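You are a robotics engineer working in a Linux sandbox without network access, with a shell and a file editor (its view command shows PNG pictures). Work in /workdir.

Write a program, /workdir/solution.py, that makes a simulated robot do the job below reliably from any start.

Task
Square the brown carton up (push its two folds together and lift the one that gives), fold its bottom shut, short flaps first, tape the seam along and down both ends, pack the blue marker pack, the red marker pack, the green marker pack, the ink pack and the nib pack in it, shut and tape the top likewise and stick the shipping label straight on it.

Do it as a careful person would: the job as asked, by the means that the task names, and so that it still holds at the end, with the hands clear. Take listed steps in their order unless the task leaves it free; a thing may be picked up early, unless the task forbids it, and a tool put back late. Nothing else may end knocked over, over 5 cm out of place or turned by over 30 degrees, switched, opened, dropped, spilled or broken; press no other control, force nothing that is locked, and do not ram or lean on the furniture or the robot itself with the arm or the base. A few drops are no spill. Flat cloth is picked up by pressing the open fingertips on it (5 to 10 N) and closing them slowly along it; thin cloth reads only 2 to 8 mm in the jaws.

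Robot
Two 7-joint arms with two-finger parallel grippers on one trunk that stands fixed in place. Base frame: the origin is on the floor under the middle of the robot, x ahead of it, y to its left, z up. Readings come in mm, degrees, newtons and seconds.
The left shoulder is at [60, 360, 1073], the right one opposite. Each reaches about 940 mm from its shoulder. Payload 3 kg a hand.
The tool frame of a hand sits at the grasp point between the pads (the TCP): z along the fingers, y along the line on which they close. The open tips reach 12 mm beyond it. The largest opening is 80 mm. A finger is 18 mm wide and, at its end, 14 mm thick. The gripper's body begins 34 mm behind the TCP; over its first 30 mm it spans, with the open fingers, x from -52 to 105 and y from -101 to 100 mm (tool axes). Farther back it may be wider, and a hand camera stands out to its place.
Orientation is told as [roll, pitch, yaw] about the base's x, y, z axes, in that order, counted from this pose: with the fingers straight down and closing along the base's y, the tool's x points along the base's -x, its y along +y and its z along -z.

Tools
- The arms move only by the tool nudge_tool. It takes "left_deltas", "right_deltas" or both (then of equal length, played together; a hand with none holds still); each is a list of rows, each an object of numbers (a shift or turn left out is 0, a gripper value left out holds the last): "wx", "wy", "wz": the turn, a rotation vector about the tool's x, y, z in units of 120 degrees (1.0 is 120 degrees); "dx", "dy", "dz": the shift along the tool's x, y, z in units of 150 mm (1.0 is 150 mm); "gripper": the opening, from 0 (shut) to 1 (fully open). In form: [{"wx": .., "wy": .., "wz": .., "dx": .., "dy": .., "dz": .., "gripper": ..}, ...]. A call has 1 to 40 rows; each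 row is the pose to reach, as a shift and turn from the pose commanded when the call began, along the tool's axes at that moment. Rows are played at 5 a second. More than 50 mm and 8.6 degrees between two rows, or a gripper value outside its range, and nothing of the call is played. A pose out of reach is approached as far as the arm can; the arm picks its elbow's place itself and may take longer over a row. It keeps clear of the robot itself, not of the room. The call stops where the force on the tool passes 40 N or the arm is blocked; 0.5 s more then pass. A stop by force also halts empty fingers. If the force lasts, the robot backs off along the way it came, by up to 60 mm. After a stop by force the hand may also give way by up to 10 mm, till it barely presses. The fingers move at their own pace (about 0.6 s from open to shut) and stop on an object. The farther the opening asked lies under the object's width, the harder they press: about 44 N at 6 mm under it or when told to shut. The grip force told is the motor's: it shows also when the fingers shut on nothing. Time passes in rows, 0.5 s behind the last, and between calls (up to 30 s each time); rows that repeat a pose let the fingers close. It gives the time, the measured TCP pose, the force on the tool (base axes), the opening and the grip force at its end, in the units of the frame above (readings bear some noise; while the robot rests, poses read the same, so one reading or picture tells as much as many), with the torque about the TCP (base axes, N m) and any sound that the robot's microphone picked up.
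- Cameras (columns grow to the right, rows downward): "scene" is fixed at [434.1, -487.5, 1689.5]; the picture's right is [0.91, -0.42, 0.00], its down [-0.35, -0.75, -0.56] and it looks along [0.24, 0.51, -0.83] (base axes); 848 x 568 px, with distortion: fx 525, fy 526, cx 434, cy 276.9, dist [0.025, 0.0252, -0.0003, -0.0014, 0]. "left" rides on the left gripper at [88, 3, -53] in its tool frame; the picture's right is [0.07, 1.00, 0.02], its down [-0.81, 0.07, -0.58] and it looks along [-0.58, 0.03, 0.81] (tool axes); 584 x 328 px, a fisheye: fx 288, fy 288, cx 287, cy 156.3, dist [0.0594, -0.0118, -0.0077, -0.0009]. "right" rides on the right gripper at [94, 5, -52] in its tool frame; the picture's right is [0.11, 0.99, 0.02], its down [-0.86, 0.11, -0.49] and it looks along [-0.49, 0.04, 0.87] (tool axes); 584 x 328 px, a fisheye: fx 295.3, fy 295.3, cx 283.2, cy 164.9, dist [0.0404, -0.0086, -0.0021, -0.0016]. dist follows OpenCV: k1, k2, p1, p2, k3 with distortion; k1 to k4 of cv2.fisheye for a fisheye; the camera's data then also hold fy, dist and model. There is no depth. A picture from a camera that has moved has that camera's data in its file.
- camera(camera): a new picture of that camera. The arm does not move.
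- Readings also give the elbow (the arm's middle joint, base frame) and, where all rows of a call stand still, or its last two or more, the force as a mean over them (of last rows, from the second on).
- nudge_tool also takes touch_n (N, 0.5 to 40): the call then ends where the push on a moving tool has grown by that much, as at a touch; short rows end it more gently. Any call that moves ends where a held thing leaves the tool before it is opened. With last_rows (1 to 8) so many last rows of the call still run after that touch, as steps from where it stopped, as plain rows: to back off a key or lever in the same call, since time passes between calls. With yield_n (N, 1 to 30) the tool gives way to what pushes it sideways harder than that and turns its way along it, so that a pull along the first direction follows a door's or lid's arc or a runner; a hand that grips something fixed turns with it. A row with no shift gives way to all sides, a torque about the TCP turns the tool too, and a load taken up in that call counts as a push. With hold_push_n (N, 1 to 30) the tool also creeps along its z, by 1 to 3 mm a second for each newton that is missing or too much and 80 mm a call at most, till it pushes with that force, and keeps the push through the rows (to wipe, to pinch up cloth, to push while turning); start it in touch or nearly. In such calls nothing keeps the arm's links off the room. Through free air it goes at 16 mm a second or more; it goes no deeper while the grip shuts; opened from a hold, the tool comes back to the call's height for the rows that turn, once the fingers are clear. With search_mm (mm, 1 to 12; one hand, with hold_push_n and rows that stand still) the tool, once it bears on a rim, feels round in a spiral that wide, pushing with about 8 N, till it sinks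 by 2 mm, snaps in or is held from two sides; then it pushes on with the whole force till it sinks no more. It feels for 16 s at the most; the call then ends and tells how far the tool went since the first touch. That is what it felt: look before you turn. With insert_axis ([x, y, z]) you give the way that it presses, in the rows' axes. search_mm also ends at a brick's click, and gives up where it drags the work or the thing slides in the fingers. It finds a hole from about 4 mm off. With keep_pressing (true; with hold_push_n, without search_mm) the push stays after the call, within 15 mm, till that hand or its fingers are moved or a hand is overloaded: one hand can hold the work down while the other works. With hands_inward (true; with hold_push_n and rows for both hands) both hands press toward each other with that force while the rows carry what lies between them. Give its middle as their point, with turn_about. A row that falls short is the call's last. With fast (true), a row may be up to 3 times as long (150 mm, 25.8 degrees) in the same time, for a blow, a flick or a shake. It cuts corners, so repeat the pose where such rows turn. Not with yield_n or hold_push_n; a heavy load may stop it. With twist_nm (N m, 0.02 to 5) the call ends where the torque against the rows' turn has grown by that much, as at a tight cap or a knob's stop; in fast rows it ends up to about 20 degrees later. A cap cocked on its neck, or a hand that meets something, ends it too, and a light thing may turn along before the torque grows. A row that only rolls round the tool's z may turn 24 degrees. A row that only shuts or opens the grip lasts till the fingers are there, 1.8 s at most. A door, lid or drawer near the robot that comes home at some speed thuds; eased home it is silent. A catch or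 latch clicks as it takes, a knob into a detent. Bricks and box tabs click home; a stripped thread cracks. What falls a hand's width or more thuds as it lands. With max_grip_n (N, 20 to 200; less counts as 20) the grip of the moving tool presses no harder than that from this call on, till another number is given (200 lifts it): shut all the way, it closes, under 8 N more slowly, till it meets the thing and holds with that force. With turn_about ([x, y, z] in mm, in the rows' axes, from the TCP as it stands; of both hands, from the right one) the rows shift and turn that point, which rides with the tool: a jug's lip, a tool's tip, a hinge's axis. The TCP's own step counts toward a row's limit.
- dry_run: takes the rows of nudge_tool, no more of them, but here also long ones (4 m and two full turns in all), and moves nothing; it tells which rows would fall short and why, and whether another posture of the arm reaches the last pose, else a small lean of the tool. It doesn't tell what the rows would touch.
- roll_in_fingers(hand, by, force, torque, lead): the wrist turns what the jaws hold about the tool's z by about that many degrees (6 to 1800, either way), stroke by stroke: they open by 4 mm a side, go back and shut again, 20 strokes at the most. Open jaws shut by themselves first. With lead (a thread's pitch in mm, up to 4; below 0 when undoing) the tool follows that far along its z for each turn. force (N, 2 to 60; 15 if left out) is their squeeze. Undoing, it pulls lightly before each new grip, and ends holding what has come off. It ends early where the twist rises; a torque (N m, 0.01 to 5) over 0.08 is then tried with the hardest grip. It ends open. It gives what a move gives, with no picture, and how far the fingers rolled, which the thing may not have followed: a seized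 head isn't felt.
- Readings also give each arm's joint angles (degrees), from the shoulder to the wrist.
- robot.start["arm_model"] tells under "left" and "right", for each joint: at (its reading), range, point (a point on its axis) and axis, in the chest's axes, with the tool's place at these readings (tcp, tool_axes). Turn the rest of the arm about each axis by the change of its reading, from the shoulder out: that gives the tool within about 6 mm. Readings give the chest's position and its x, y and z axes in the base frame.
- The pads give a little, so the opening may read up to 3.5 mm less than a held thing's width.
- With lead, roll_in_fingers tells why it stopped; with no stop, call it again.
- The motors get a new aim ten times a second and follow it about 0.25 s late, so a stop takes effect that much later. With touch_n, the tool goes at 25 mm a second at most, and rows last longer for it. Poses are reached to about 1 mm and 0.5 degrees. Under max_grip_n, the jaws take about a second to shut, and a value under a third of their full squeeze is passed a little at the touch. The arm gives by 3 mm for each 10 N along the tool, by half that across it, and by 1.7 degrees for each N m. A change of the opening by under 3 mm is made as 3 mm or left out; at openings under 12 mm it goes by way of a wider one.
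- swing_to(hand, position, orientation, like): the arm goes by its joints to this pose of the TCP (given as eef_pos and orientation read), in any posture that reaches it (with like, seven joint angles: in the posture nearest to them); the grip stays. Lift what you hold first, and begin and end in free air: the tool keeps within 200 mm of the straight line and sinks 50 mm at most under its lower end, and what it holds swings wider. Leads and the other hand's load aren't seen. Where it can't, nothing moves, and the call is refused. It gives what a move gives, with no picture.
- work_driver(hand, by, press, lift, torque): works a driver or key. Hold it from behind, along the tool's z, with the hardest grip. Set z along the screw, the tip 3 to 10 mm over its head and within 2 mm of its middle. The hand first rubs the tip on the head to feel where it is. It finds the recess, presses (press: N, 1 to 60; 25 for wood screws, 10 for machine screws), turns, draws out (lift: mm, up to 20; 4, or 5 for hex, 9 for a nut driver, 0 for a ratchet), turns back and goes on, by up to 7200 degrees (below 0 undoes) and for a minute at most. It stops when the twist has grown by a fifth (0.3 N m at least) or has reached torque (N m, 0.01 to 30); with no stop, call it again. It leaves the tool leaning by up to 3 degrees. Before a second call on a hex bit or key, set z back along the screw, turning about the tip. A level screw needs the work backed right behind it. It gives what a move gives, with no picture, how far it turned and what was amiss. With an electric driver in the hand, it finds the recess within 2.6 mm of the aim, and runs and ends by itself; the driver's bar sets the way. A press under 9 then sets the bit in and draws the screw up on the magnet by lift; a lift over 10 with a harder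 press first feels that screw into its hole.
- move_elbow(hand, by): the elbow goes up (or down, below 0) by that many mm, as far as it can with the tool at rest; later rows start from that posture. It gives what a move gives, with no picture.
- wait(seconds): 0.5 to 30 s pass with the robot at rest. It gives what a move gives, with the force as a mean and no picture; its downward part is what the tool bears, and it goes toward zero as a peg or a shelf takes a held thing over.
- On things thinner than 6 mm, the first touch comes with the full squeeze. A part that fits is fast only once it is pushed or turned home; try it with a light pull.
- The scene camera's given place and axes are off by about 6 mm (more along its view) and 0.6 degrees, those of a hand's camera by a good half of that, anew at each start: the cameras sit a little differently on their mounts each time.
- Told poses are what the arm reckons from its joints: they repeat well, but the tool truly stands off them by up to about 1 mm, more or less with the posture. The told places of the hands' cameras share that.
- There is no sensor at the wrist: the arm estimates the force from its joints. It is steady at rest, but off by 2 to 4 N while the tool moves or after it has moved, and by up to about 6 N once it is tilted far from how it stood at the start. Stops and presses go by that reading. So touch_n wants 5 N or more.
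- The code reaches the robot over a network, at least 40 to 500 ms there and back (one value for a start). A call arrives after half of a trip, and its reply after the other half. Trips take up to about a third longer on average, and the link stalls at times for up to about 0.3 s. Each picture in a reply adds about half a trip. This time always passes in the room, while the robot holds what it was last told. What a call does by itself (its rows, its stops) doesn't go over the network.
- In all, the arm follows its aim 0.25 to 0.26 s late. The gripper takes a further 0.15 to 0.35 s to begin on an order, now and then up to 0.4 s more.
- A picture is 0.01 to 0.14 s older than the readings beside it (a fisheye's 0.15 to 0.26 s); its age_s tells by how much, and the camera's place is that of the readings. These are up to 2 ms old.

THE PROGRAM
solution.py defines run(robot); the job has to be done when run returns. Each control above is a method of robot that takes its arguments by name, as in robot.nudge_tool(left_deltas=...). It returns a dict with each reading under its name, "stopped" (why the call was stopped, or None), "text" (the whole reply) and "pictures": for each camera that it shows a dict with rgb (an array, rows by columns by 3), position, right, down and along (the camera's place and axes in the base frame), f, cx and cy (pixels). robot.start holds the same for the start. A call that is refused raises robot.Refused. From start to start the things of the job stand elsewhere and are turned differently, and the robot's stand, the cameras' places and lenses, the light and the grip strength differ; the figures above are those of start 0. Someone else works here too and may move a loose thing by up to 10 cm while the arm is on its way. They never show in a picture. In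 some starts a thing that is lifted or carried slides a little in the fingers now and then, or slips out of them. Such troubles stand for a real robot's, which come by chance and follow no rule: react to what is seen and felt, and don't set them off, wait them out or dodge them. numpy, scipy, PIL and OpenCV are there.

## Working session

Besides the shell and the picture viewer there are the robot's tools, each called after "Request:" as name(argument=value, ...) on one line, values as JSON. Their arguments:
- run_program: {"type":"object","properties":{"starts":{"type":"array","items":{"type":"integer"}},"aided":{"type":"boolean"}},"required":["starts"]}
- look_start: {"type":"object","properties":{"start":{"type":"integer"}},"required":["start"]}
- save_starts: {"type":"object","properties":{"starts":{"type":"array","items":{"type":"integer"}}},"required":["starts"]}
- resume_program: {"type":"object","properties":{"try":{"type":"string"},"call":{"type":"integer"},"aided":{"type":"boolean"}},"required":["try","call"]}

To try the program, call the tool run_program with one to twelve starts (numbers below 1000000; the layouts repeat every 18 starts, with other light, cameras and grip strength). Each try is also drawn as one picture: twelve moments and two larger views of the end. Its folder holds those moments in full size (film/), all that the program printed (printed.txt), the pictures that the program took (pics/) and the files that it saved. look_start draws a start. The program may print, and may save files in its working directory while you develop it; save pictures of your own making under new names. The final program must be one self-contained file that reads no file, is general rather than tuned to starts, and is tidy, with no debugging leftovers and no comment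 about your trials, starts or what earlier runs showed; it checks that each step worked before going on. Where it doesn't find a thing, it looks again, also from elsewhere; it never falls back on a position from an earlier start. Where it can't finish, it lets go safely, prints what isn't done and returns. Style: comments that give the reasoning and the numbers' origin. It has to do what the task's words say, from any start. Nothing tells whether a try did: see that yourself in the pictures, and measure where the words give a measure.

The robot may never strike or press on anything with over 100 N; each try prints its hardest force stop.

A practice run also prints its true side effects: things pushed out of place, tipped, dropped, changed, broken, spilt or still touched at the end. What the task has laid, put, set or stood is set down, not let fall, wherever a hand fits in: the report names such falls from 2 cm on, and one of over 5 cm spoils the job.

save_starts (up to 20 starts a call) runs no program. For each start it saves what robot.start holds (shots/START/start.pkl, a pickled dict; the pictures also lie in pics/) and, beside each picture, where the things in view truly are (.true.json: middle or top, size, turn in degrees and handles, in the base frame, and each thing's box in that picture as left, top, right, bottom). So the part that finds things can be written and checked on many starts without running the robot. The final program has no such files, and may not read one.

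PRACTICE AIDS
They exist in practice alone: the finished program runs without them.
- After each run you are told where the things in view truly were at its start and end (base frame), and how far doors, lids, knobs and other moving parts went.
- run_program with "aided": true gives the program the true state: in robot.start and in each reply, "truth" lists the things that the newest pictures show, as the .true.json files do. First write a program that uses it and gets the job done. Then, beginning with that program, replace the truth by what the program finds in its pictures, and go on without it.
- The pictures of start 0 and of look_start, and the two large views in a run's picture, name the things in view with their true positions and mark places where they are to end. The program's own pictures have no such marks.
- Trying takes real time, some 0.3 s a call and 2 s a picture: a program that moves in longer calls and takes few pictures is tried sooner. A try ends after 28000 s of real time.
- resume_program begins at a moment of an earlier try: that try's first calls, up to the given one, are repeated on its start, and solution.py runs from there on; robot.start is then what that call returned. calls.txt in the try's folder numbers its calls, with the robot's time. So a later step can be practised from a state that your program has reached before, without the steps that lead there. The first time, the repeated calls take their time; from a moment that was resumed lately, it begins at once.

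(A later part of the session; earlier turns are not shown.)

```bash
cd /workdir && cat dev/src/50_job.py | sed -n 420,780p
```

```text
        self.shorts = (55, 55)

    def hold_shorts_down(self):
        """A finger that misses its flap is wedged aside by the flap's tip, which tells where to try next."""
        shift = -8 if self.hinge == HINGE_BOTTOM else 0  # the empty tube gives way by that much
        for _ in range(3):
            way = [self.box @ at(shift) @ hold_shorts(self.hinge, *stage) for stage in HOLD_SHORTS]
            self.arms.move({'right': way}, step=7, settle=2)
            aside = self.arms.lag('right') @ self.box[:3, 0]
            if abs(aside) < 1.8:  # a free hand is within 1 mm of its aim
                return
            self.arms.move({'right': self.box @ hold_shorts(self.hinge, up=70)}, step=15)
            shift -= 4 * np.sign(aside)
        raise Setback('the hand did not get on both short flaps')

    def fold_longs(self):
        """The short flaps have sprung half open and would block the long ones, so the open right
        hand holds both down until the first long flap covers them."""
        self.find_box()
        arms, box, hinge, (front, back) = self.arms, self.box, self.hinge, self.longs

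        def roll(side, start, end):
            angles = np.linspace(start, end, 2 + int(abs(end - start) / 5))
            arms.move({'left': [box @ side_pinch(hinge, side, angle) for angle in angles]}, settle=1)

        def crease(side):
            """The finger under the flap is in the way of the last 20 degrees, so the right hand takes over.
            A flap that has been bent outward springs back farther and is pressed right down."""
            def tips(angle, up=0):
                return at(z=up) @ box @ press_long(hinge, side, angle)

            arms.move({'right': [tips(60, 55), tips(56)]}, step=15)
            self.let_go('left', 14)
            arms.move({'right': [tips(70), tips(94 if hinge == HINGE_TOP else 87)]}, step=5, settle=2)
            arms.move({'right': [tips(55), tips(45, 70)]}, step=12)

        back = max(back, -45)  # the wrist rolls no farther out; the jaws draw a flap up that lies lower
        self.travel({'left': (box @ side_pinch(hinge, 1, back, 50), 36 - back / 2),
                     'right': (box @ hold_shorts(hinge, 25, 72, 120), 80)})
        if self.shorts != COVERED:
            self.pinch('left', box @ side_pinch(hinge, 1, back))
            self.hold_shorts_down()
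            roll(1, back, 60)
            arms.move({'right': box @ hold_shorts(hinge, up=90)}, step=20)
            crease(1)
            self.longs, self.shorts = (front, CREASED), COVERED
        arms.move({'left': (box @ side_pinch(hinge, -1, front, 50), 36)})
        self.pinch('left', box @ side_pinch(hinge, -1, front))
        roll(-1, front, 60)
        crease(-1)
        arms.move({'left': box @ side_pinch(hinge, -1, 20, 70)})  # off the last joint's stop
        self.longs = (CREASED, CREASED)
        self.find_box()
        if min(self.longs) < 15:
            raise Setback('a long flap has sprung right open')

    def turn_box(self):
        """The right hand takes the back flap and slides the carton round for taping."""
        self.find_box()
        hold = top_pinch(self.hinge, min(self.longs[1], 36))  # leaning more, the palm would meet the front wall
        needs = [('right', roller(HALF_L + 40, self.hinge - 55, 0)),
                 ('right', roller(-HALF_L - 40, self.hinge - 40, -50)), ('left', hold_top(self.hinge))]
        guns = self.gun_place(self.obstacles('tape gun'), gun_rise), self.where['tape gun']
        goal = self.station(ALONG, needs, [(gun, GUN_ROOM) for gun in guns])
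        self.travel({'left': (REST['left'], 80), 'right': (self.box @ hold @ at(z=-55), 36)})
        self.pinch('right', self.box @ hold)
        way = [at(z=2) @ blend(self.box, goal, share) @ hold for share in np.linspace(0, 1, 16)]
        self.arms.move({'right': way + [goal @ hold]}, step=10, settle=1)
        self.let_go('right')
        self.box = goal

    # -- taping

    def gun_place(self, obstacles, way, enough=6):
        """Where the gun lies, if the hand has room to take it up that way there; else the nearest such place."""
        start, body = self.where['tape gun'], np.vstack([surface(part) for part in GUN])

        def room(gun):
            poses = way(gun)
            swept = [apply(pose @ inv(poses[0]) @ gun, body) for pose in poses[::3]]
            swept += [hand_points(pose, 56) for pose in poses[::2]]
            between = [apply(blend(start, gun, share), body) for share in (0.3, 0.6)]
            reach = min(spare_reach('right', poses[end]) for end in (0, -1))
            return min(clearance(np.vstack(swept), obstacles), clearance(np.vstack(between), obstacles) + 5,
                       self.on_table(apply(gun, GUN[0])) - 60, reach - 5)

        def merit(gun):  # enough room, and no longer a way than needed
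            return min(room(gun), 16) - 0.02 * norm(place(gun - start)) - 0.03 * abs(yaw(inv(start) @ gun))

        if room(start) > enough:
            return start
        shifts = block(range(-280, 61, 20), range(-120, 121, 15), range(-20, 21, 10))
        return max((slid(start, *shift) for shift in shifts), key=merit)

    def around_gun(self):
        return self.obstacles('tape gun') + [(self.box, brick(2 * HALF_L, 2 * HALF_W + 10, self.tallest))]

    def grip_gun(self, grip):
        """The handle is 24 mm wide; on edge, the gun is taken by its roll, which is 50 mm wide."""
        opening = 80 if on_edge(self.where['tape gun']) else 56
        self.travel({'right': (drawn_in('right', at(z=80) @ grip), opening)})  # from the feeder's height on, slowly
        self.arms.move({'right': grip}, step=10, settle=1)
        if not 16 < self.arms.grip('right', 0) < opening - 16:
            self.let_go('right', opening)
            raise Setback('the fingers missed the tape gun')
        if self.gun_home is None:
            self.gun_home = self.where['tape gun']

    def slide_gun(self, goal):
        """By the handle, or else by the nose, a wedge that points 21 degrees aside. Only the
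        fingertips hold it, which keeps the palm higher than the label's feeder."""
        def room(hold):
            return min(min(spare_reach('right', pose), clearance(hand_points(pose, 56), obstacles), 2) for pose in hold)

        start, obstacles = self.where['tape gun'], self.around_gun()
        heading = wrap(yaw(start) - 45, 180) + 45 - yaw(start)  # of two ways round, the better for the last joint
        holds = [[gun_hold(gun @ spot, (0, 0, 29), 0 if on_edge(gun) else 18, heading) for gun in (start, goal)]
                 for spot in (at(-68, -17), at(-130, -17), at(144, -51) @ rz(-21))]
        grip, end = max(holds, key=room)
        self.grip_gun(grip)
        self.arms.move({'right': end}, step=8, turn=3, settle=1)
        self.let_go('right', self.arms.gap('right') + 30)
        self.where['tape gun'] = goal

    def find_gun(self):
        self.find(['tape gun'], 'right', 400)
        return self.where['tape gun']

    def clear_gun(self, way):
        """Gets the gun to where it can be taken up."""
        for enough in (6, 3, 0, 0):
            goal = self.gun_place(self.around_gun(), way, enough)
            if goal is self.where['tape gun']:
                return goal
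            self.slide_gun(goal)
            self.find_gun()
        raise Setback('there is no room to take the tape gun up')

    def turn_gun(self):
        """Hangs a fallen gun from the fingers and lays it down nose outward. An overturned one hangs
        nose inward and is swung through under the hand."""
        gun = self.clear_gun(hanging_way)
        goal, overturned = self.gun_home @ at(-80), gun[2, 2] < 0
        turn = wrap(yaw(goal) + 180 * overturned - yaw(gun) + 20) - 20
        heading = 180 * (turn > 100)  # keeps the last joint within its range
        up, down = hanging_way(gun, heading), hanging_way(goal, heading + 180 * overturned)[::-1]
        self.grip_gun(up[0])
        self.arms.move({'right': up}, step=15)
        shift = place(down[0] - up[-1])[:2]
        self.carry_gun(*(at(z=110) @ slid(up[-1], *shift * share, turn * share) for share in np.linspace(0, 1, 5)))
        leans = np.array((55, 55, 50, 40, 30, 20, 10, 0)) * overturned
        down = [at(*place(pose)) @ turned(-lean * goal[:3, 1]) @ at(*-place(pose)) @ pose
                for pose, lean in zip(down, leans)]
        self.carry_gun(at(z=30) @ down[0])
        self.arms.move({'right': down + [self.gun_home @ inv(goal) @ down[-1]]}, step=12, settle=1)
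        self.let_go('right', 56)

    def tip_gun(self):
        """A gun that has landed on edge is taken by its roll, where it balances, and set down leaning
        past its tipping point (22 degrees), so that it lies down on its proper side."""
        grip = gun_hold(self.clear_gun(lambda gun: [gun_hold(gun, AXLE, 34)]), AXLE, 34)
        leaning = self.gun_home @ at(40, 52) @ rx(30) @ at(0, 29, place(grip)[2] - self.table) @ DOWN
        self.grip_gun(grip)
        self.travel({'right': (at(z=60) @ leaning, None)}, hang=90)
        self.arms.move({'right': leaning}, step=6, settle=1)
        self.let_go('right', 80)

    def fetch_gun(self):
        """Finds the gun, and sees to it that it lies on its proper side with the handle toward the robot."""
        for _ in range(4):
            gun = self.find_gun()
            if self.gun_home is None or gun[2, 2] > 0.5 and abs(yaw(gun)) < 65:
                return
            if on_edge(gun):
                self.tip_gun()
            else:
                self.turn_gun()
            self.where['tape gun'] = self.gun_home
        raise Setback('the tape gun does not lie as it should')

    def take_gun(self):
        self.find_box()
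        self.fetch_gun()
        gun = self.clear_gun(gun_rise)
        self.grip_gun(gun @ GUN_GRIP)
        self.gun_slip = 0.0
        self.arms.move({'right': gun_rise(gun)}, step=30, settle=1)

    def carry_gun(self, *stops):
        """Through free air. Half way through a turn the wrist is farther out than at either end."""
        legs = itertools.pairwise((self.arms.aim['right'], *stops))
        way = [drawn_in('right', blend(*leg, share)) for leg in legs for share in (0.25, 0.5, 0.75, 1)]
        self.arms.move({'right': way}, step=30, turn=7)

    def roll(self, *stops, step=4, twist=0):
        """Each stop: the roller's place along the seam, its height, and the gun's lean."""
        way = [self.box @ roller(*stop) @ at(self.gun_slip) @ rz(twist) for stop in stops]
        self.arms.move({'right': way}, step=step, turn=4, settle=2)

    def tape_end(self, end, depths, lean):
        """Rolls over an end wall with about 4 N. Tape comes off with a rip every 20 mm; where none is
        heard, the wrist turns on. That prises weak jaws open a little, and then they pass on more force."""
        def push():
            return abs((arms.torque('right') - free) @ self.box[:3, 1]) / lever

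        arms, twist, heights = self.arms, 0, self.hinge - np.array(depths)
        self.roll((end * (ROLLER_AT_END + 5), heights[0], lean), step=12)
        lever, free, rips = place(roller(0, 0, lean))[2] / 1000, arms.torque('right'), arms.heard.count('rip')
        for due, height in enumerate(heights, rips + 1):
            stop = end * (ROLLER_AT_END - 42 * lever), height, lean  # the wrist gives more, the longer the lever
            self.roll(stop, twist=twist)
            while arms.heard.count('rip') < due and abs(twist) < 15 and push() < 6:
                twist += end
                self.roll(stop, twist=twist)
        return twist

    def tape(self):
        """Up the far end, along the seam and down the near end. The roller would catch on the carton's
        edges, so it rounds them in the air."""
        arms, box, hinge = self.arms, self.box, self.hinge
        wall, top = ROLLER_AT_END, hinge + CARD / 2 + 12
        self.carry_gun(box @ GUN_ASIDE)
        self.roll((wall + 16, 130, 0), step=30)
        # The left hand shuts the long flaps and holds the carton until the tape does.
        tips = box @ at(0, FLAP * (sin(self.longs[0]) - sin(self.longs[1])) / 2)
        self.travel({'left': (tips @ straddle(hinge, 95), 80)})
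        arms.move({'left': tips @ straddle(hinge, 62)}, step=12)
        way = [(box @ straddle(hinge, up), gap) for up, gap in ((58, 50), (43, 34), (28, 30), (13, 30))]
        arms.move({'left': way}, step=5, settle=2)  # the fingers close in along the arcs of the flaps' tips
        if arms.lag('left')[2] > 12:
            raise Setback('the long flaps did not shut')
        arms.press('left', DOWNWARD, 6, 12)
        self.tape_end(1, (40, 22, 5), -8)
        self.roll((wall, hinge - 2, -8), (wall + 2, top + 4, -8), (wall - 10, top + 14, -4), (100, top + 14, 0))
        # Tape sticks from 4.5 N on; 3.7 mm give 7 N. Where the roller lands tells how the gun sits in the fingers.
        arms.press('right', DOWNWARD, 3.7, 25)
        self.gun_slip = place(arms.pose('right') - box @ roller(100, top, 0))[2]
        self.roll((20, top - 3.7, -5))
        # The tape now holds the flaps. The left hand makes way, and steadies the carton for the near end.
        arms.move({'left': [(box @ straddle(hinge, 80), 80), (box @ at(-60, 140) @ straddle(hinge, 100), 0),
                            box @ at(-80, 240, 100) @ hold_top(hinge)]}, step=20)
        self.roll((-102, top - 3.7, -15))
        self.roll((-106, top + 5, -15), (-wall, top + 5, -40), (-wall - 5, top - 3, -50), step=12)
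        arms.move({'left': [box @ at(0, 100, 80) @ hold_top(hinge), box @ at(z=5) @ hold_top(hinge)]})
        arms.press('left', DOWNWARD, 8, 25)
        snaps = arms.heard.count('snap')
        twist = self.tape_end(-1, (5, 22, 40), -50)
        for lean in (-47, -44, -41, -38, -35):  # this brings the blade to the wall
            self.roll((5 - wall, hinge - 40, lean), twist=twist)
            if cut := arms.heard.count('snap') > snaps:
                break
        self.roll((-40 - wall, hinge - 40, lean), step=8)
        self.roll((-30 - wall, hinge - 10, -15), step=15)
        if not cut:
            raise Setback('the tape was not cut')

    def put_gun(self):
        """From wherever the taping ended: up off the carton, aside, and down as it was taken up."""
        now, way = self.arms.aim['right'], [pose @ at(self.gun_slip) for pose in gun_rise(self.where['tape gun'])[::-1]]
        along = place(inv(self.box) @ now)[0]
        clear = at(*self.box[:3, 0] * np.clip(along, -15, 15)) @ now
        with contextlib.suppress(Setback):  # the taping may have ended at a joint's stop
            self.carry_gun(clear)
        self.rest('left')
        clear = at(z=max(0, self.table + self.hinge + 240 - place(now)[2])) @ clear
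        self.carry_gun(clear, at(*-200 * self.box[:3, 1]) @ clear, self.box @ GUN_ASIDE, way[0])
        self.arms.move({'right': way}, step=15, settle=2)
        self.arms.grip('right', 56)
        self.arms.move({'right': at(z=100) @ way[-1]})

    def return_gun(self):
        """It has to end within 50 mm and 30 degrees of where it lay; the limits here leave a margin."""
        for limit in (20, 30, 40):
            self.fetch_gun()
            off = inv(self.gun_home) @ self.where['tape gun']
            if norm(place(off)) < limit and abs(yaw(off)) < limit / 2:
                return
            self.slide_gun(self.gun_home)
        raise Setback('the tape gun is not back in its place')

    def tape_seam(self):
        try:
            self.take_gun()
            self.tape()
        finally:
            if self.arms.holds('right'):
                self.put_gun()
        self.longs, self.shorts = (90, 90), (90, 90)
        self.find_box()
        lid = self.box @ at(z=self.hinge + CARD / 2)
        self.travel({hand: (drawn_in(hand, lid @ pose), 80) for hand, pose in TAPE_VIEWS.items()}, settle=3)
        if bare_places([self.eyes.shoot(hand, self.table) for hand in SIDE], lid):
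            raise Setback('the tape has a gap')

    # -- turning over

    def tumble(self):
        """Both hands clasp the carton and lay it on its far end, its open top toward the robot."""
        def both(box, gap):
            return {hand: box @ clasp(side, gap) for hand, side in SIDE.items()}

        def turning(tilt, height):
            middle = blend(self.box @ at(-65), at(*place(self.box)) @ at(20), tilt / 90)
            return middle @ at(z=height) @ ry(tilt) @ at(65, 0, -150)

        self.travel({hand: (pose, 36) for hand, pose in both(self.box, 25).items()})
        self.arms.move(both(self.box, -6), step=5, settle=2)  # 6 mm of overlap make about 12 N
        # The carton's far lower edge is 233 mm from the fingers and has to stay off the table.
        stages = [(0, 230), *((tilt, 250) for tilt in range(15, 76, 15)), (90, 210)]
        ways = [both(turning(*stage), -6) for stage in stages]
        self.arms.move({hand: [way[hand] for way in ways] for hand in SIDE}, step=15, turn=6)
        lying = turning(90, HALF_L + CARD / 2 + 65)
        self.arms.move(both(lying, -6), step=5, settle=2)
        self.arms.move(both(lying, 25), step=6)
        self.box = lying @ at(z=HINGE_BOTTOM + CARD / 2) @ ry(180)  # from now on its frame lies on its bottom
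        self.hinge, self.longs, self.shorts = HINGE_TOP, (0, 0), (0, 0)

    def stand_upright(self):
        """The second quarter turn, by the short top flap that lies uppermost."""
        self.find_box()
        self.stand(self.box @ END_PINCH, END_PINCH)

    # -- packing

    def fold_out(self):
        """The palm is wider than the carton. With the long flaps bent out, it gets 74 mm deeper."""
        self.find_box()
        far = max(SIDE, key=lambda hand: spare_reach(hand, self.box @ fold_out_stroke(hand, 1, 60)))
        sides = {hand: 1 if hand == far else -1 for hand in SIDE}

        def strokes(angles):
            return {hand: [self.box @ fold_out_stroke(hand, side, angle) for angle in angles]
                    for hand, side in sides.items()}

        above = {hand: at(z=45) @ way[0] for hand, way in strokes([-6]).items()}
        self.travel({OTHER[far]: (at(-130) @ above[OTHER[far]], 0)})  # there is no room to turn side by side
        self.travel({far: (above[far], 0)})
        self.arms.move(above)
        self.arms.move(strokes([-6, *range(10, 111, 20)]), step=7, settle=2)
        self.arms.move(strokes([85, 60, 42]), step=10)
        self.longs = (-54, -54)
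        self.find_box()
        if max(self.longs) > -30:
            raise Setback('a long flap is still upright')

    def size(self, name):
        return np.array(PACKS[name][1]) * self.scale

    def hindrances(self, *but):
        """What a hand at the packs has to keep off: the other things and the open carton."""
        return self.obstacles(*but) + [(self.box, brick(2 * HALF_L + 10, 2 * HALF_W, self.tallest)),
                                       (self.box, brick(2 * HALF_L, 2 * (HALF_W + FLAP), 145))]

    def best_grip(self, name, shifting=False, without=None, shift=at()):
        """The hold with the most room, as (room in mm, pose, opening). Room is the least of: the play
        of the open jaws, the distance from other things, and what is left of reach and wrist turn.
        It can also be asked for as it would be without a neighbour, or after a shift of the pack."""
        pack, options = shift @ self.where[name], []
        hindrances = self.hindrances(name, without) + [(at(z=-52) @ pack, brick(999, 999, 50))]  # the last is the table
        outward = bearing(place(pack) - SHOULDER['left'])
        for end in (pack, pack @ rz(180)):
```

```bash
cd /workdir && cat dev/src/50_job.py | sed -n 780,1100p
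```

```text
        for end in (pack, pack @ rz(180)):
            wrist = 160 - abs(wrap(yaw(end) - outward - ELBOW_UP[6]))
            grips = (shifting_grips(self.size(name), outward + 180 - yaw(end)) if shifting
                     else packing_poses(name, self.scale)[:1])
            for grip, play in itertools.product(grips, (6, 4, 3, 2, 1)):
                roll = np.arcsin(abs(grip[2, 1]))  # rolled jaws see the pack wider
                pose, gap = end @ grip, (self.size(name)[1] + 24 * np.sin(roll)) / np.cos(roll) + 2 * play
                points = np.vstack([hand_points(pose, gap), wrist_points('left', pose)])
                room = min(play, clearance(points, hindrances), spare_reach('left', pose) - 4, wrist)
                options.append((room + wrist / 400, pose, gap))
        return max(options, key=lambda option: option[0])

    def find_packs(self):
        """Looks where they were; if one is missing, into the carton and then all round."""
        self.find([name for name in PACKS if name in self.where], 'left', 360, self.look_in)

    def look_in(self):
        return self.look({'left': (rz(-75) @ ry(22) @ DOWN, place(self.box), 400)})

    def in_box(self, pose):
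        return all(abs(place(inv(self.box) @ pose)[:2]) < (HALF_L - 20, HALF_W - 10))

    def pick(self, name, shifting=False):
        """With the gentlest grip, as the packs are light cartons. The opening tells whether it is in the jaws."""
        _, grip, gap = self.best_grip(name, shifting)
        self.travel({'left': (grip @ at(z=-110), 80)}, settle=3)
        self.confirm(name, 'left')
        self.arms.move({'left': (grip @ at(z=-35), gap)}, step=20, settle=1)
        self.arms.move({'left': grip}, step=5, touch_n=10)
        if abs(self.arms.grip('left', 0, max_grip_n=20) - self.size(name)[1]) > 8 + 10 * shifting:
            raise Setback(f'the fingers missed the {name}')
        self.arms.move({'left': at(z=60) @ grip}, step=12)
        return grip

    def shift_pack(self, name, keep_free):
        """Sets a pack down at the nearest place where the hand can take it as packing needs."""
        start, rim = self.where[name], surface(brick(*self.size(name)))
        hindrances = self.hindrances(name) + keep_free
        grip = self.best_grip(name, shifting=True)[1]

        def merit(shift):  # room to set it down and to take it again, and no longer a way than needed
            points = apply(shift @ start, rim)
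            room = min(clearance(points, hindrances) - 14,  # a finger's thickness
                       self.on_table(points) - 10, spare_reach('left', shift @ grip) - 5)
            if room > 0:
                way = at(z=60) @ blend(grip, shift @ grip, 0.5), shift @ grip
                room = min(room, clearance(np.vstack([hand_points(pose, 70) for pose in way]), hindrances),
                           2 * min(self.best_grip(name, shift=shift)[0], 6))
            return room - 0.01 * norm(place(shift @ start - start)) - 0.02 * abs(yaw(shift))

        ys = np.arange(-160, 520 - place(start)[1], 20)  # up to well short of the table's left end
        shifts = [slid(start, *offset) @ inv(start) for offset in block(range(-360, 121, 20), ys, (-25, 0, 25))]
        shift = max(shifts, key=merit)
        self.pick(name, shifting=True)
        self.arms.move({'left': at(z=60) @ shift @ grip}, step=20)
        self.arms.move({'left': shift @ grip}, step=10, settle=1)
        self.arms.grip('left', self.arms.gap('left') + 12)
        self.where[name] = shift @ start

    def free_pack(self, name):
        """Shifts a pack that cannot be taken as it lies, or else the neighbour that keeps the hand from it."""
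        def room(pack, without=None):
            return self.best_grip(pack, True, without)[0]

        others = [other for other in PACKS if other in self.where and other != name]
        gains = {other: min(room(other), room(name, other), 3.5) - 1 for other in others}
        if gains and max(gains.values()) > room(name):
            self.shift_pack(max(gains, key=gains.get), [(self.where[name], brick(*self.size(name) + (0, 160, 0)))])
        else:
            self.shift_pack(name, [])

    def stow(self, name):
        """Takes a pack as deep into the carton as the hand goes, and opens no wider than the wall allows."""
        for attempt in range(4):
            self.find_packs()
            if self.in_box(self.where[name]):
                return
            if attempt == 3 or self.best_grip(name)[0] > 2.5:
                break
            self.free_pack(name)
        self.pick(name)
        entry, berth = (self.box @ pose for pose in packing_poses(name, self.scale)[1:])
        self.travel({'left': (at(z=80) @ entry, None)}, hang=40)
        self.arms.move({'left': [entry, at(z=30) @ berth]}, step=10)
        self.arms.move({'left': at(z=12) @ berth}, step=4)
        self.arms.move({'left': berth}, step=4, settle=1)
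        self.arms.grip('left', self.size(name)[1] + 4, max_grip_n=200)
        self.arms.move({'left': at(z=40) @ berth}, step=6)

    def pack(self, name):
        self.find_box()
        self.stow(name)
        if not self.in_box(self.locate(self.look_in(), name, self.box)):
            raise Setback(f'the {name} is not in the carton')
        del self.where[name]

    # -- labelling

    def label_place(self):
        """Along the middle of one long flap, as the leaflet shows it."""
        return self.box @ at(0, -34, self.hinge)

    def take_label(self):
        label = self.where['label'] = self.locate(self.look_twice('right', place(self.where['label']), 320), 'label')
        self.travel({'left': (REST['left'], 80), 'right': (label @ at(-35, 0, -14) @ LABEL_PINCH, 26)})
        # The lower finger first lifts the label's edge, which would dig into the shutting pad.
        self.arms.move({'right': [label @ at(z=-14) @ LABEL_PINCH, label @ LABEL_PINCH]}, step=4, settle=1)
        self.arms.grip('right', 0)
        self.arms.move({'right': label @ at(z=100) @ LABEL_PINCH}, step=6, settle=2)
        if not self.arms.holds('right'):
            raise Setback('the label stayed on its feeder')

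    def lay_label(self):
        """The hanging end lands first; the hand draws back as it comes down, so that the label lies
        stretched. Two thirds of it are down before the fingers let go."""
        self.find_box()
        self.take_label()
        arms, goal = self.arms, self.label_place()
        self.travel({'right': (goal @ at(18, 0, 85) @ LABEL_PINCH, None)}, hang=40)
        # The hand steepens as it comes down, or the palm would meet the carton's edge.
        stages = (15, 68, 0), (10, 48, 3), (5, 28, 7), (2, 5, 12)
        way = [goal @ at(ahead, 0, up) @ LABEL_PINCH @ rx(-steeper) for ahead, up, steeper in stages]
        arms.move({'right': way}, step=4, settle=1)
        arms.press('right', DOWNWARD, 2.5, 20)
        arms.grip('right', 6)
        # A pad that is drawn along the label may catch its edge. So the hand turns upright, and opens.
        arms.move({'right': [(goal @ at(along, 0, up) @ ry(-lean) @ rz(90) @ DOWN, gap) for along, up, lean, gap in
                             ((-37, 21, 25, 10), (-29, 19, 0, 16), (-36, 19, 0, 80))]}, step=3, turn=5, settle=4)

    def find_label(self):
        def label(x, y, heading):
            return self.label_place() @ at(x, y) @ rz(heading)

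        found, match = fit(self.watch(self.hinge), 'white', lambda *pose: [apply(label(*pose), LABEL)],
                           np.zeros(3), np.array([8, 8, 4]))
        if match < 0.35:
            raise Setback('the label is not on the carton')
        return label(*found)

    def press_label(self):
        """Both fingertips press on each third of it with about 10 N."""
        arms, label = self.arms, self.find_label()
        self.travel({'right': (label @ at(38, 0, 25) @ DOWN, 30)})
        for along in (38, 0, -38):
            arms.move({'right': [label @ at(along, 0, 25) @ DOWN, label @ at(along, 0, 10) @ DOWN]}, step=5, settle=2)
            arms.press('right', DOWNWARD, 5, 20)
            arms.move({'right': label @ at(along, 0, 25) @ DOWN})
        if abs(yaw(inv(self.box) @ self.find_label())) > 5:
            print('the label is not straight')


def run(robot):
    Job(robot).work()
```

```bash
cd /workdir && cat dev/src/15_models.py; cat dev/src/40_poses.py
```

```text
# ------------------------------------------------------------------------- sizes of the things

# The carton, the tape gun and the label are stock items, so their measured sizes are constants.

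# The erected carton. Its frame stands on the table under its middle; x runs along the seam.
HALF_L, HALF_W, CARD, FLAP = 112.0, 77.0, 3.5, 74.0  # half length and width to the card's middle
TUBE = 251.0                                          # from flap tips to flap tips
FOLD = 185.0                                          # the flat carton, middle to either fold

# The tape gun as it lies on its side: x toward its nose, z up, origin under its middle. Hub and handle
# are red; GUN gives three blocks round its roll, its nose and its handle.
AXLE = (38.5, 10.5, 29)
HUB, ROLL, ROLLER = drum(*AXLE[:2], 36, (54,)), drum(*AXLE[:2], 52, (4, 53)), drum(141.5, -50.5, 12, (4, 54))
HANDLE = block((-154, -30), (-29, -5), (15, 43))
GUN = [block((-14, 91), (-42, 63), (0, 58)), block((91, 154), (-63, -10), (0, 55)),
       block((-154, -14), (-29, -5), (0, 43))]
# How its shape lets it rest after a fall: as it should, on its other side, or on its roll with the
# handle on the table or on the feeder. Each: the height of its middle, its pitch and its roll.
GUN_RESTS = [at(z=middle) @ ry(-pitch) @ rx(roll) @ at(z=-29)
             for middle, pitch, roll in ((29, 0, 0), (27, 4, 180), (49, 20.5, -90), (62.5, 0, -90))]
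# On its other side, a steel plate lies on top and leaves only this much to be seen.
BESIDE_PLATE = [block((-154, -52), (-29, -5), (15, 43)), ROLL[ROLL[:, 1] > 18 + 0.4 * ROLL[:, 2]]]
GUN_ROOM = block((-190, 20), (-118, 84), (0, 300))  # what the palm sweeps as it takes the gun up

# The label's frame lies in its middle; its end toward -x sticks out of the feeder.
LABEL = block((-57, 57), (-38, 38), (0,))
FEEDER = block((-33, 87), (-60, 60), (-75, 0))

# Each pack's colour and nominal size; the true size, some percent off, is measured.
PACKS = {'blue marker pack': ('blue', (150, 53, 22)), 'red marker pack': ('red', (150, 53, 22)),
         'green marker pack': ('green', (150, 53, 22)), 'ink pack': ('yellow', (76, 43, 41)),
         'nib pack': ('white', (76, 43, 41))}


def brick(length, width, height):
    return block((-length / 2, length / 2), (-width / 2, width / 2), (0, height))


# The flat carton, its bottom flaps toward -x: the walls, the back flaps on top and the front flaps below.
FLAT = [block((-50.5, 50.5), (-FOLD, FOLD), (2, 8)), block((-TUBE / 2, TUBE / 2), (2.5 - FOLD, 35), (8, 11)),
        block((-TUBE / 2, TUBE / 2), (0, FOLD - 2.5), (CARD,)), block((-122, 122), (0, FOLD - 2.5), (9,))]


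def lying_tube(angle):
    """The carton on its front wall, its side walls raised by this angle. Origin under that wall."""
    return np.vstack([block((-TUBE / 2, TUBE / 2), np.array((-113.5, 113.5)) - k * 2 * HALF_W * cos(angle),
                            (k * (2 * HALF_W * sin(angle) + CARD),)) for k in (0, 1)])


def standing_box(hinge, longs, shorts):
    """The standing carton up to the long flaps' hinges, and its upper flaps. Their angles count
    inward from upright and are given for the -y and +y, and for the -x and +x flap."""
    def leaf(half):
        return block((-half, half), (-CARD / 2, CARD / 2), (0, FLAP))

    parts = [brick(2 * HALF_L + CARD, 2 * HALF_W + CARD, hinge - 2)]
    parts += [apply(at(0, s * HALF_W, hinge) @ rx(s * angle), leaf(107.5)) for s, angle in zip((-1, 1), longs)]
    parts += [apply(at(s * HALF_L, 0, hinge - CARD) @ ry(-s * angle) @ rz(90), leaf(72.5))
              for s, angle in zip((-1, 1), shorts)]
    return parts


# Height of the long flaps' hinges: upside down on its open top flaps, and upright on its shut bottom.
HINGE_BOTTOM, HINGE_TOP = 177.0, 106.0


# ------------------------------------------------------------- hand poses, in each thing's frame

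def squaring_poses(angle, squeeze, sink=0.0):
    """Both hands at the flat carton's folds, the right fold lifted till the walls stand at angle.

    Only the pads have friction, so the right hand is open and lifts with the pad of its outer
    finger. The left one is shut and leans out of the rising wall's way; the carton is walked to
    the right meanwhile, which keeps that hand's camera over the ground that the flat carton had.
    The fold runs on a circle of the side wall's width, 150 mm. squeeze is how much closer the hands
    aim than the folds lie, and sink how far under its fold the right one aims.
    """
    walk = np.interp(angle, (20, 50, 85), (0, 45, 125))
    lean = np.interp(angle, (35, 85), (7, 33))
    left = at(0, FOLD - squeeze / 2 - walk, 1.3 + 18 * sin(lean)) @ rx(-lean) @ rz(-90) @ DOWN @ at(9, 0, -12)
    fold = (150 - FOLD - 150 * cos(angle) - CARD * sin(angle) + squeeze / 2 - walk, 2.3 + 150 * sin(angle) - sink)
    return {'left': left, 'right': at(0, *fold) @ rx(5) @ DOWN @ at(0, 40, -12)}


def lying_pinch(angle):
    """Level fingers 26 mm over the lying carton's upper bottom flap."""
    return at(26 - TUBE / 2, -2 * HALF_W * cos(angle), 2 * HALF_W * sin(angle) + CARD / 2) @ ry(-90) @ rz(90) @ DOWN


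def top_pinch(hinge, angle):
    """The same hold on the back flap of the standing carton."""
    return at(0, HALF_W, hinge) @ rx(angle) @ at(z=FLAP - 26) @ rz(180) @ DOWN


END_PINCH = at(HALF_L, 0, HINGE_TOP - CARD + FLAP - 26) @ rz(90) @ DOWN  # likewise on a short top flap


def clasp(side, gap):
    """Level fingertips on a long wall, this far off it; they stand 36 mm apart to pass on a turn."""
    return at(-65, side * (HALF_W + CARD / 2 + 12 + gap), 150) @ ry(-45) @ rx(-90 * side) @ rz(90 * side) @ DOWN


def fold_out_stroke(hand, side, angle):
    """Shut fingers inside a long top flap that is bent this far out. The far hand ends leaning
    toward the robot, for reach; each leans a little to its own side, away from the other arm."""
    lean = np.interp(angle, (0, 110), (8, -10) if side == 1 else (25, 10))
    tip = apply(at(0, side * HALF_W, HINGE_TOP - 2) @ rx(-side * angle), (0, -10 * side, 55))
    return at(*tip) @ ry(-8 * SIDE[hand]) @ rx(-side * lean) @ rz(-90 * side) @ DOWN @ at(z=-9)


def side_pinch(hinge, side, angle, back=0.0):
    """Fingers along the hinge, on the near end of a long flap. Rolling the hand folds the flap
    without a sideways push, which would slide the light carton away."""
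    lean = np.interp(angle, (-45, 0), (95, 78)) if side == 1 else 78  # saves reach at the far flap
    return at(-100 - back, side * HALF_W, hinge) @ rx(side * angle) @ at(z=62) @ ry(-lean) @ rz(180) @ DOWN


def short_flap_stroke(hinge, end):
    """Shut fingers come from outside and carry a short flap to about 115 degrees; it springs back
    to half of that. Each stage: tip inward and up from the hinge, and the outward lean that keeps
    the two palms apart. 30 mm off the seam, a long flap passes between palm and camera."""
    stages = [(-40, 110, 5), (-36, 56, 5), (-14, 54, 12), (12, 47, 28),
              (32, 34, 40), (42, 18, 44), (42, 6, 44), (40, -3, 44)]
    return [at(end * (HALF_L - inward), -30, hinge - CARD + up) @ ry(end * lean) @ rz(90) @ DOWN @ at(z=-12)
            for inward, up, lean in stages]


def hold_shorts(hinge, tilt=0.0, out=54.0, up=1.0):
    """The open hand on both short flaps. Tilted, its far finger is down and the near one still up."""
    return at(out, -40, hinge - CARD + up) @ ry(tilt) @ rz(90) @ DOWN @ at(0, 54, -12)


# The flaps' tips are farther apart than the fingers open, so the far finger takes its flap down first.
# Each stage: the arguments of hold_shorts, which keep that finger on the flap's arc.
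HOLD_SHORTS = [(25, 68, 50), (25, 56, 30), (25, 41, 8), (18, 43, 6), (10, 49, 4), (0, 54, 1)]


def press_long(hinge, side, angle):
    """Both tips of the open hand on a long flap, 58 mm from its hinge."""
    tip = apply(at(15, side * HALF_W, hinge) @ rx(side * angle), (0, side * CARD / 2, 58))
    return at(*tip) @ at(0, 5 * side) @ rz(90) @ DOWN @ at(z=-12)


def straddle(hinge, up):
    """A finger on each long flap at the near end, leaning out of the tape gun's way."""
    return at(-80, 0, hinge + up) @ ry(-25) @ DOWN


def hold_top(hinge):
    """Shut fingers on the back long flap, leaning out of the tape gun's way."""
    return at(20, 48, hinge + 14) @ rx(-20) @ DOWN


# The gun is taken at the front of its handle, near its weight; farther back it swivels in the fingers.
GUN_GRIP = at(-43, -17, 31) @ ry(-8) @ DOWN


def gun_rise(gun):
    """The gun is stood up on its nose, which the table bears, so that it hangs straight when it is
    lifted. That takes the wrist outward, so the nose is drawn back meanwhile, but only as far as
    the arm needs: near the table's edge, a gun that slipped would fall to the floor."""
    def pose(tilt, back, up):
        return gun @ at(145 - back * tilt / 55, -50, up) @ ry(tilt) @ at(-145, 50) @ GUN_GRIP

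    back = next((back for back in range(0, 240, 10) if spare_reach('right', pose(55, back, 100)) > 15), 240)
    return [pose(tilt, back, tilt / 15) for tilt in range(0, 46, 5)] + [pose(55, back, 100)]


ROLLER_AT_END = HALF_L + CARD / 2 + 12  # the middle of the roller when it touches an end wall


def roller(along, height, lean):
    """The hand that holds the gun nose down with the middle of its roller at this point of the seam."""
    return at(along, 0, height) @ ry(lean + 90) @ rx(90) @ at(-141.5, 50.5, -29) @ GUN_GRIP


# Beside the carton's far end. The gun keeps a slant, so that it would fall on its proper side.
GUN_ASIDE = at(0, -220) @ roller(ROLLER_AT_END + 20, 115, 0) @ ry(-18)


def on_edge(gun):
    return abs(gun[2, 2]) < 0.5


def gun_hold(gun, point, higher=0, heading=0):
    """The upright hand at this point of the gun, however that rests."""
    return at(*apply(gun, point)) @ at(z=higher) @ rz(yaw(gun) + heading) @ DOWN


def hanging_way(gun, heading=0):
    """Held at the very end of its handle, 280 mm from the nose, the gun swivels under the upright palm
    as that is raised round the nose."""
    return [gun_hold(gun, (150 - 280 * cos(tilt), -17, 29), 280 * sin(tilt), heading) for tilt in range(0, 71, 10)]


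# The palm is wider than the carton and stops on its rim, with the TCP this high over the table.
DEEPEST = HINGE_TOP + 4 - 34

# Blue and red lie side by side, green on blue, ink and nibs on red. For each pack: how far from its
# end it is held, the hand's place along the seam (camera and palm have to pass the short flaps), its
# side, its heading (11 degrees bring a marker pack's far end to the wall), and the packs below it.
BERTHS = {'blue marker pack': (12, 48, 1, -11, 0), 'red marker pack': (12, -48, -1, 169, 0),
          'green marker pack': (12, 50, 1, -11, 1), 'ink pack': (44, -50, -1, 169, 1), 'nib pack': (57, 7, -1, -11, 1)}


def packing_poses(name, scale):
    """The hand on the pack as it lies, going into the carton, and letting go. A marker pack is taken
    at a slant, so that its far end has come down when the upright hand is as deep as it gets."""
    inset, along, side, heading, below = BERTHS[name]
    length, width, height = np.array(PACKS[name][1]) * scale
    span = length - inset * scale
    above = DEEPEST - 2 * CARD - below * 22 * scale - height
    slant = np.degrees(np.arcsin(above / span)) if 'marker' in name else 0
    # 47 mm from the middle, the finger's thick root just clears the wall.
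    berth = at(along, side * (47 - width / 2), DEEPEST) @ rz(heading) @ DOWN
    # Side by side, two packs fit only if each is brought right up to its wall once it is inside.
    snug = at() if below else at(-5, 4) @ rz(1)
    return at(span - length / 2, 0, height) @ ry(slant) @ DOWN, at(z=50) @ berth, berth @ snug


def shifting_grips(size, to_shoulder):
    """Holds anywhere along a pack, upright or leaning toward the shoulder for reach. The higher
    fingertip stays 8 mm under the pack's top."""
    length, width, height = size
    for lean, along in itertools.product((0, 7, 14, 20, 25, 30, 40), (0, 0.17, -0.17, 0.34, -0.34)):
        roll, pitch = -lean * sin(to_shoulder), lean * cos(to_shoulder)
        up = height - 8 + 12 * cos(lean) - abs(width / 2 * sin(roll))
        yield at(along * length, 0, up) @ rx(roll) @ ry(pitch) @ DOWN


# The left camera sees the top and the near end, the right one the top and the far end.
TAPE_VIEWS = {'left': at(-170, 10, 105) @ ry(-12) @ DOWN,
              'right': at(205, -105, 150) @ rz(105) @ rx(-15) @ ry(-12) @ DOWN}

# The shutting fingers bend the label's free end up by 35 degrees; any flatter, the palm would meet the table.
LABEL_PINCH = at(-45, 0, 18) @ ry(-55) @ rz(90) @ DOWN

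# High on its own side, the last joint in the middle of its range.
REST = {hand: at(450, 400 * side, 1080) @ rz(-45 * side) @ DOWN for hand, side in SIDE.items()}
```

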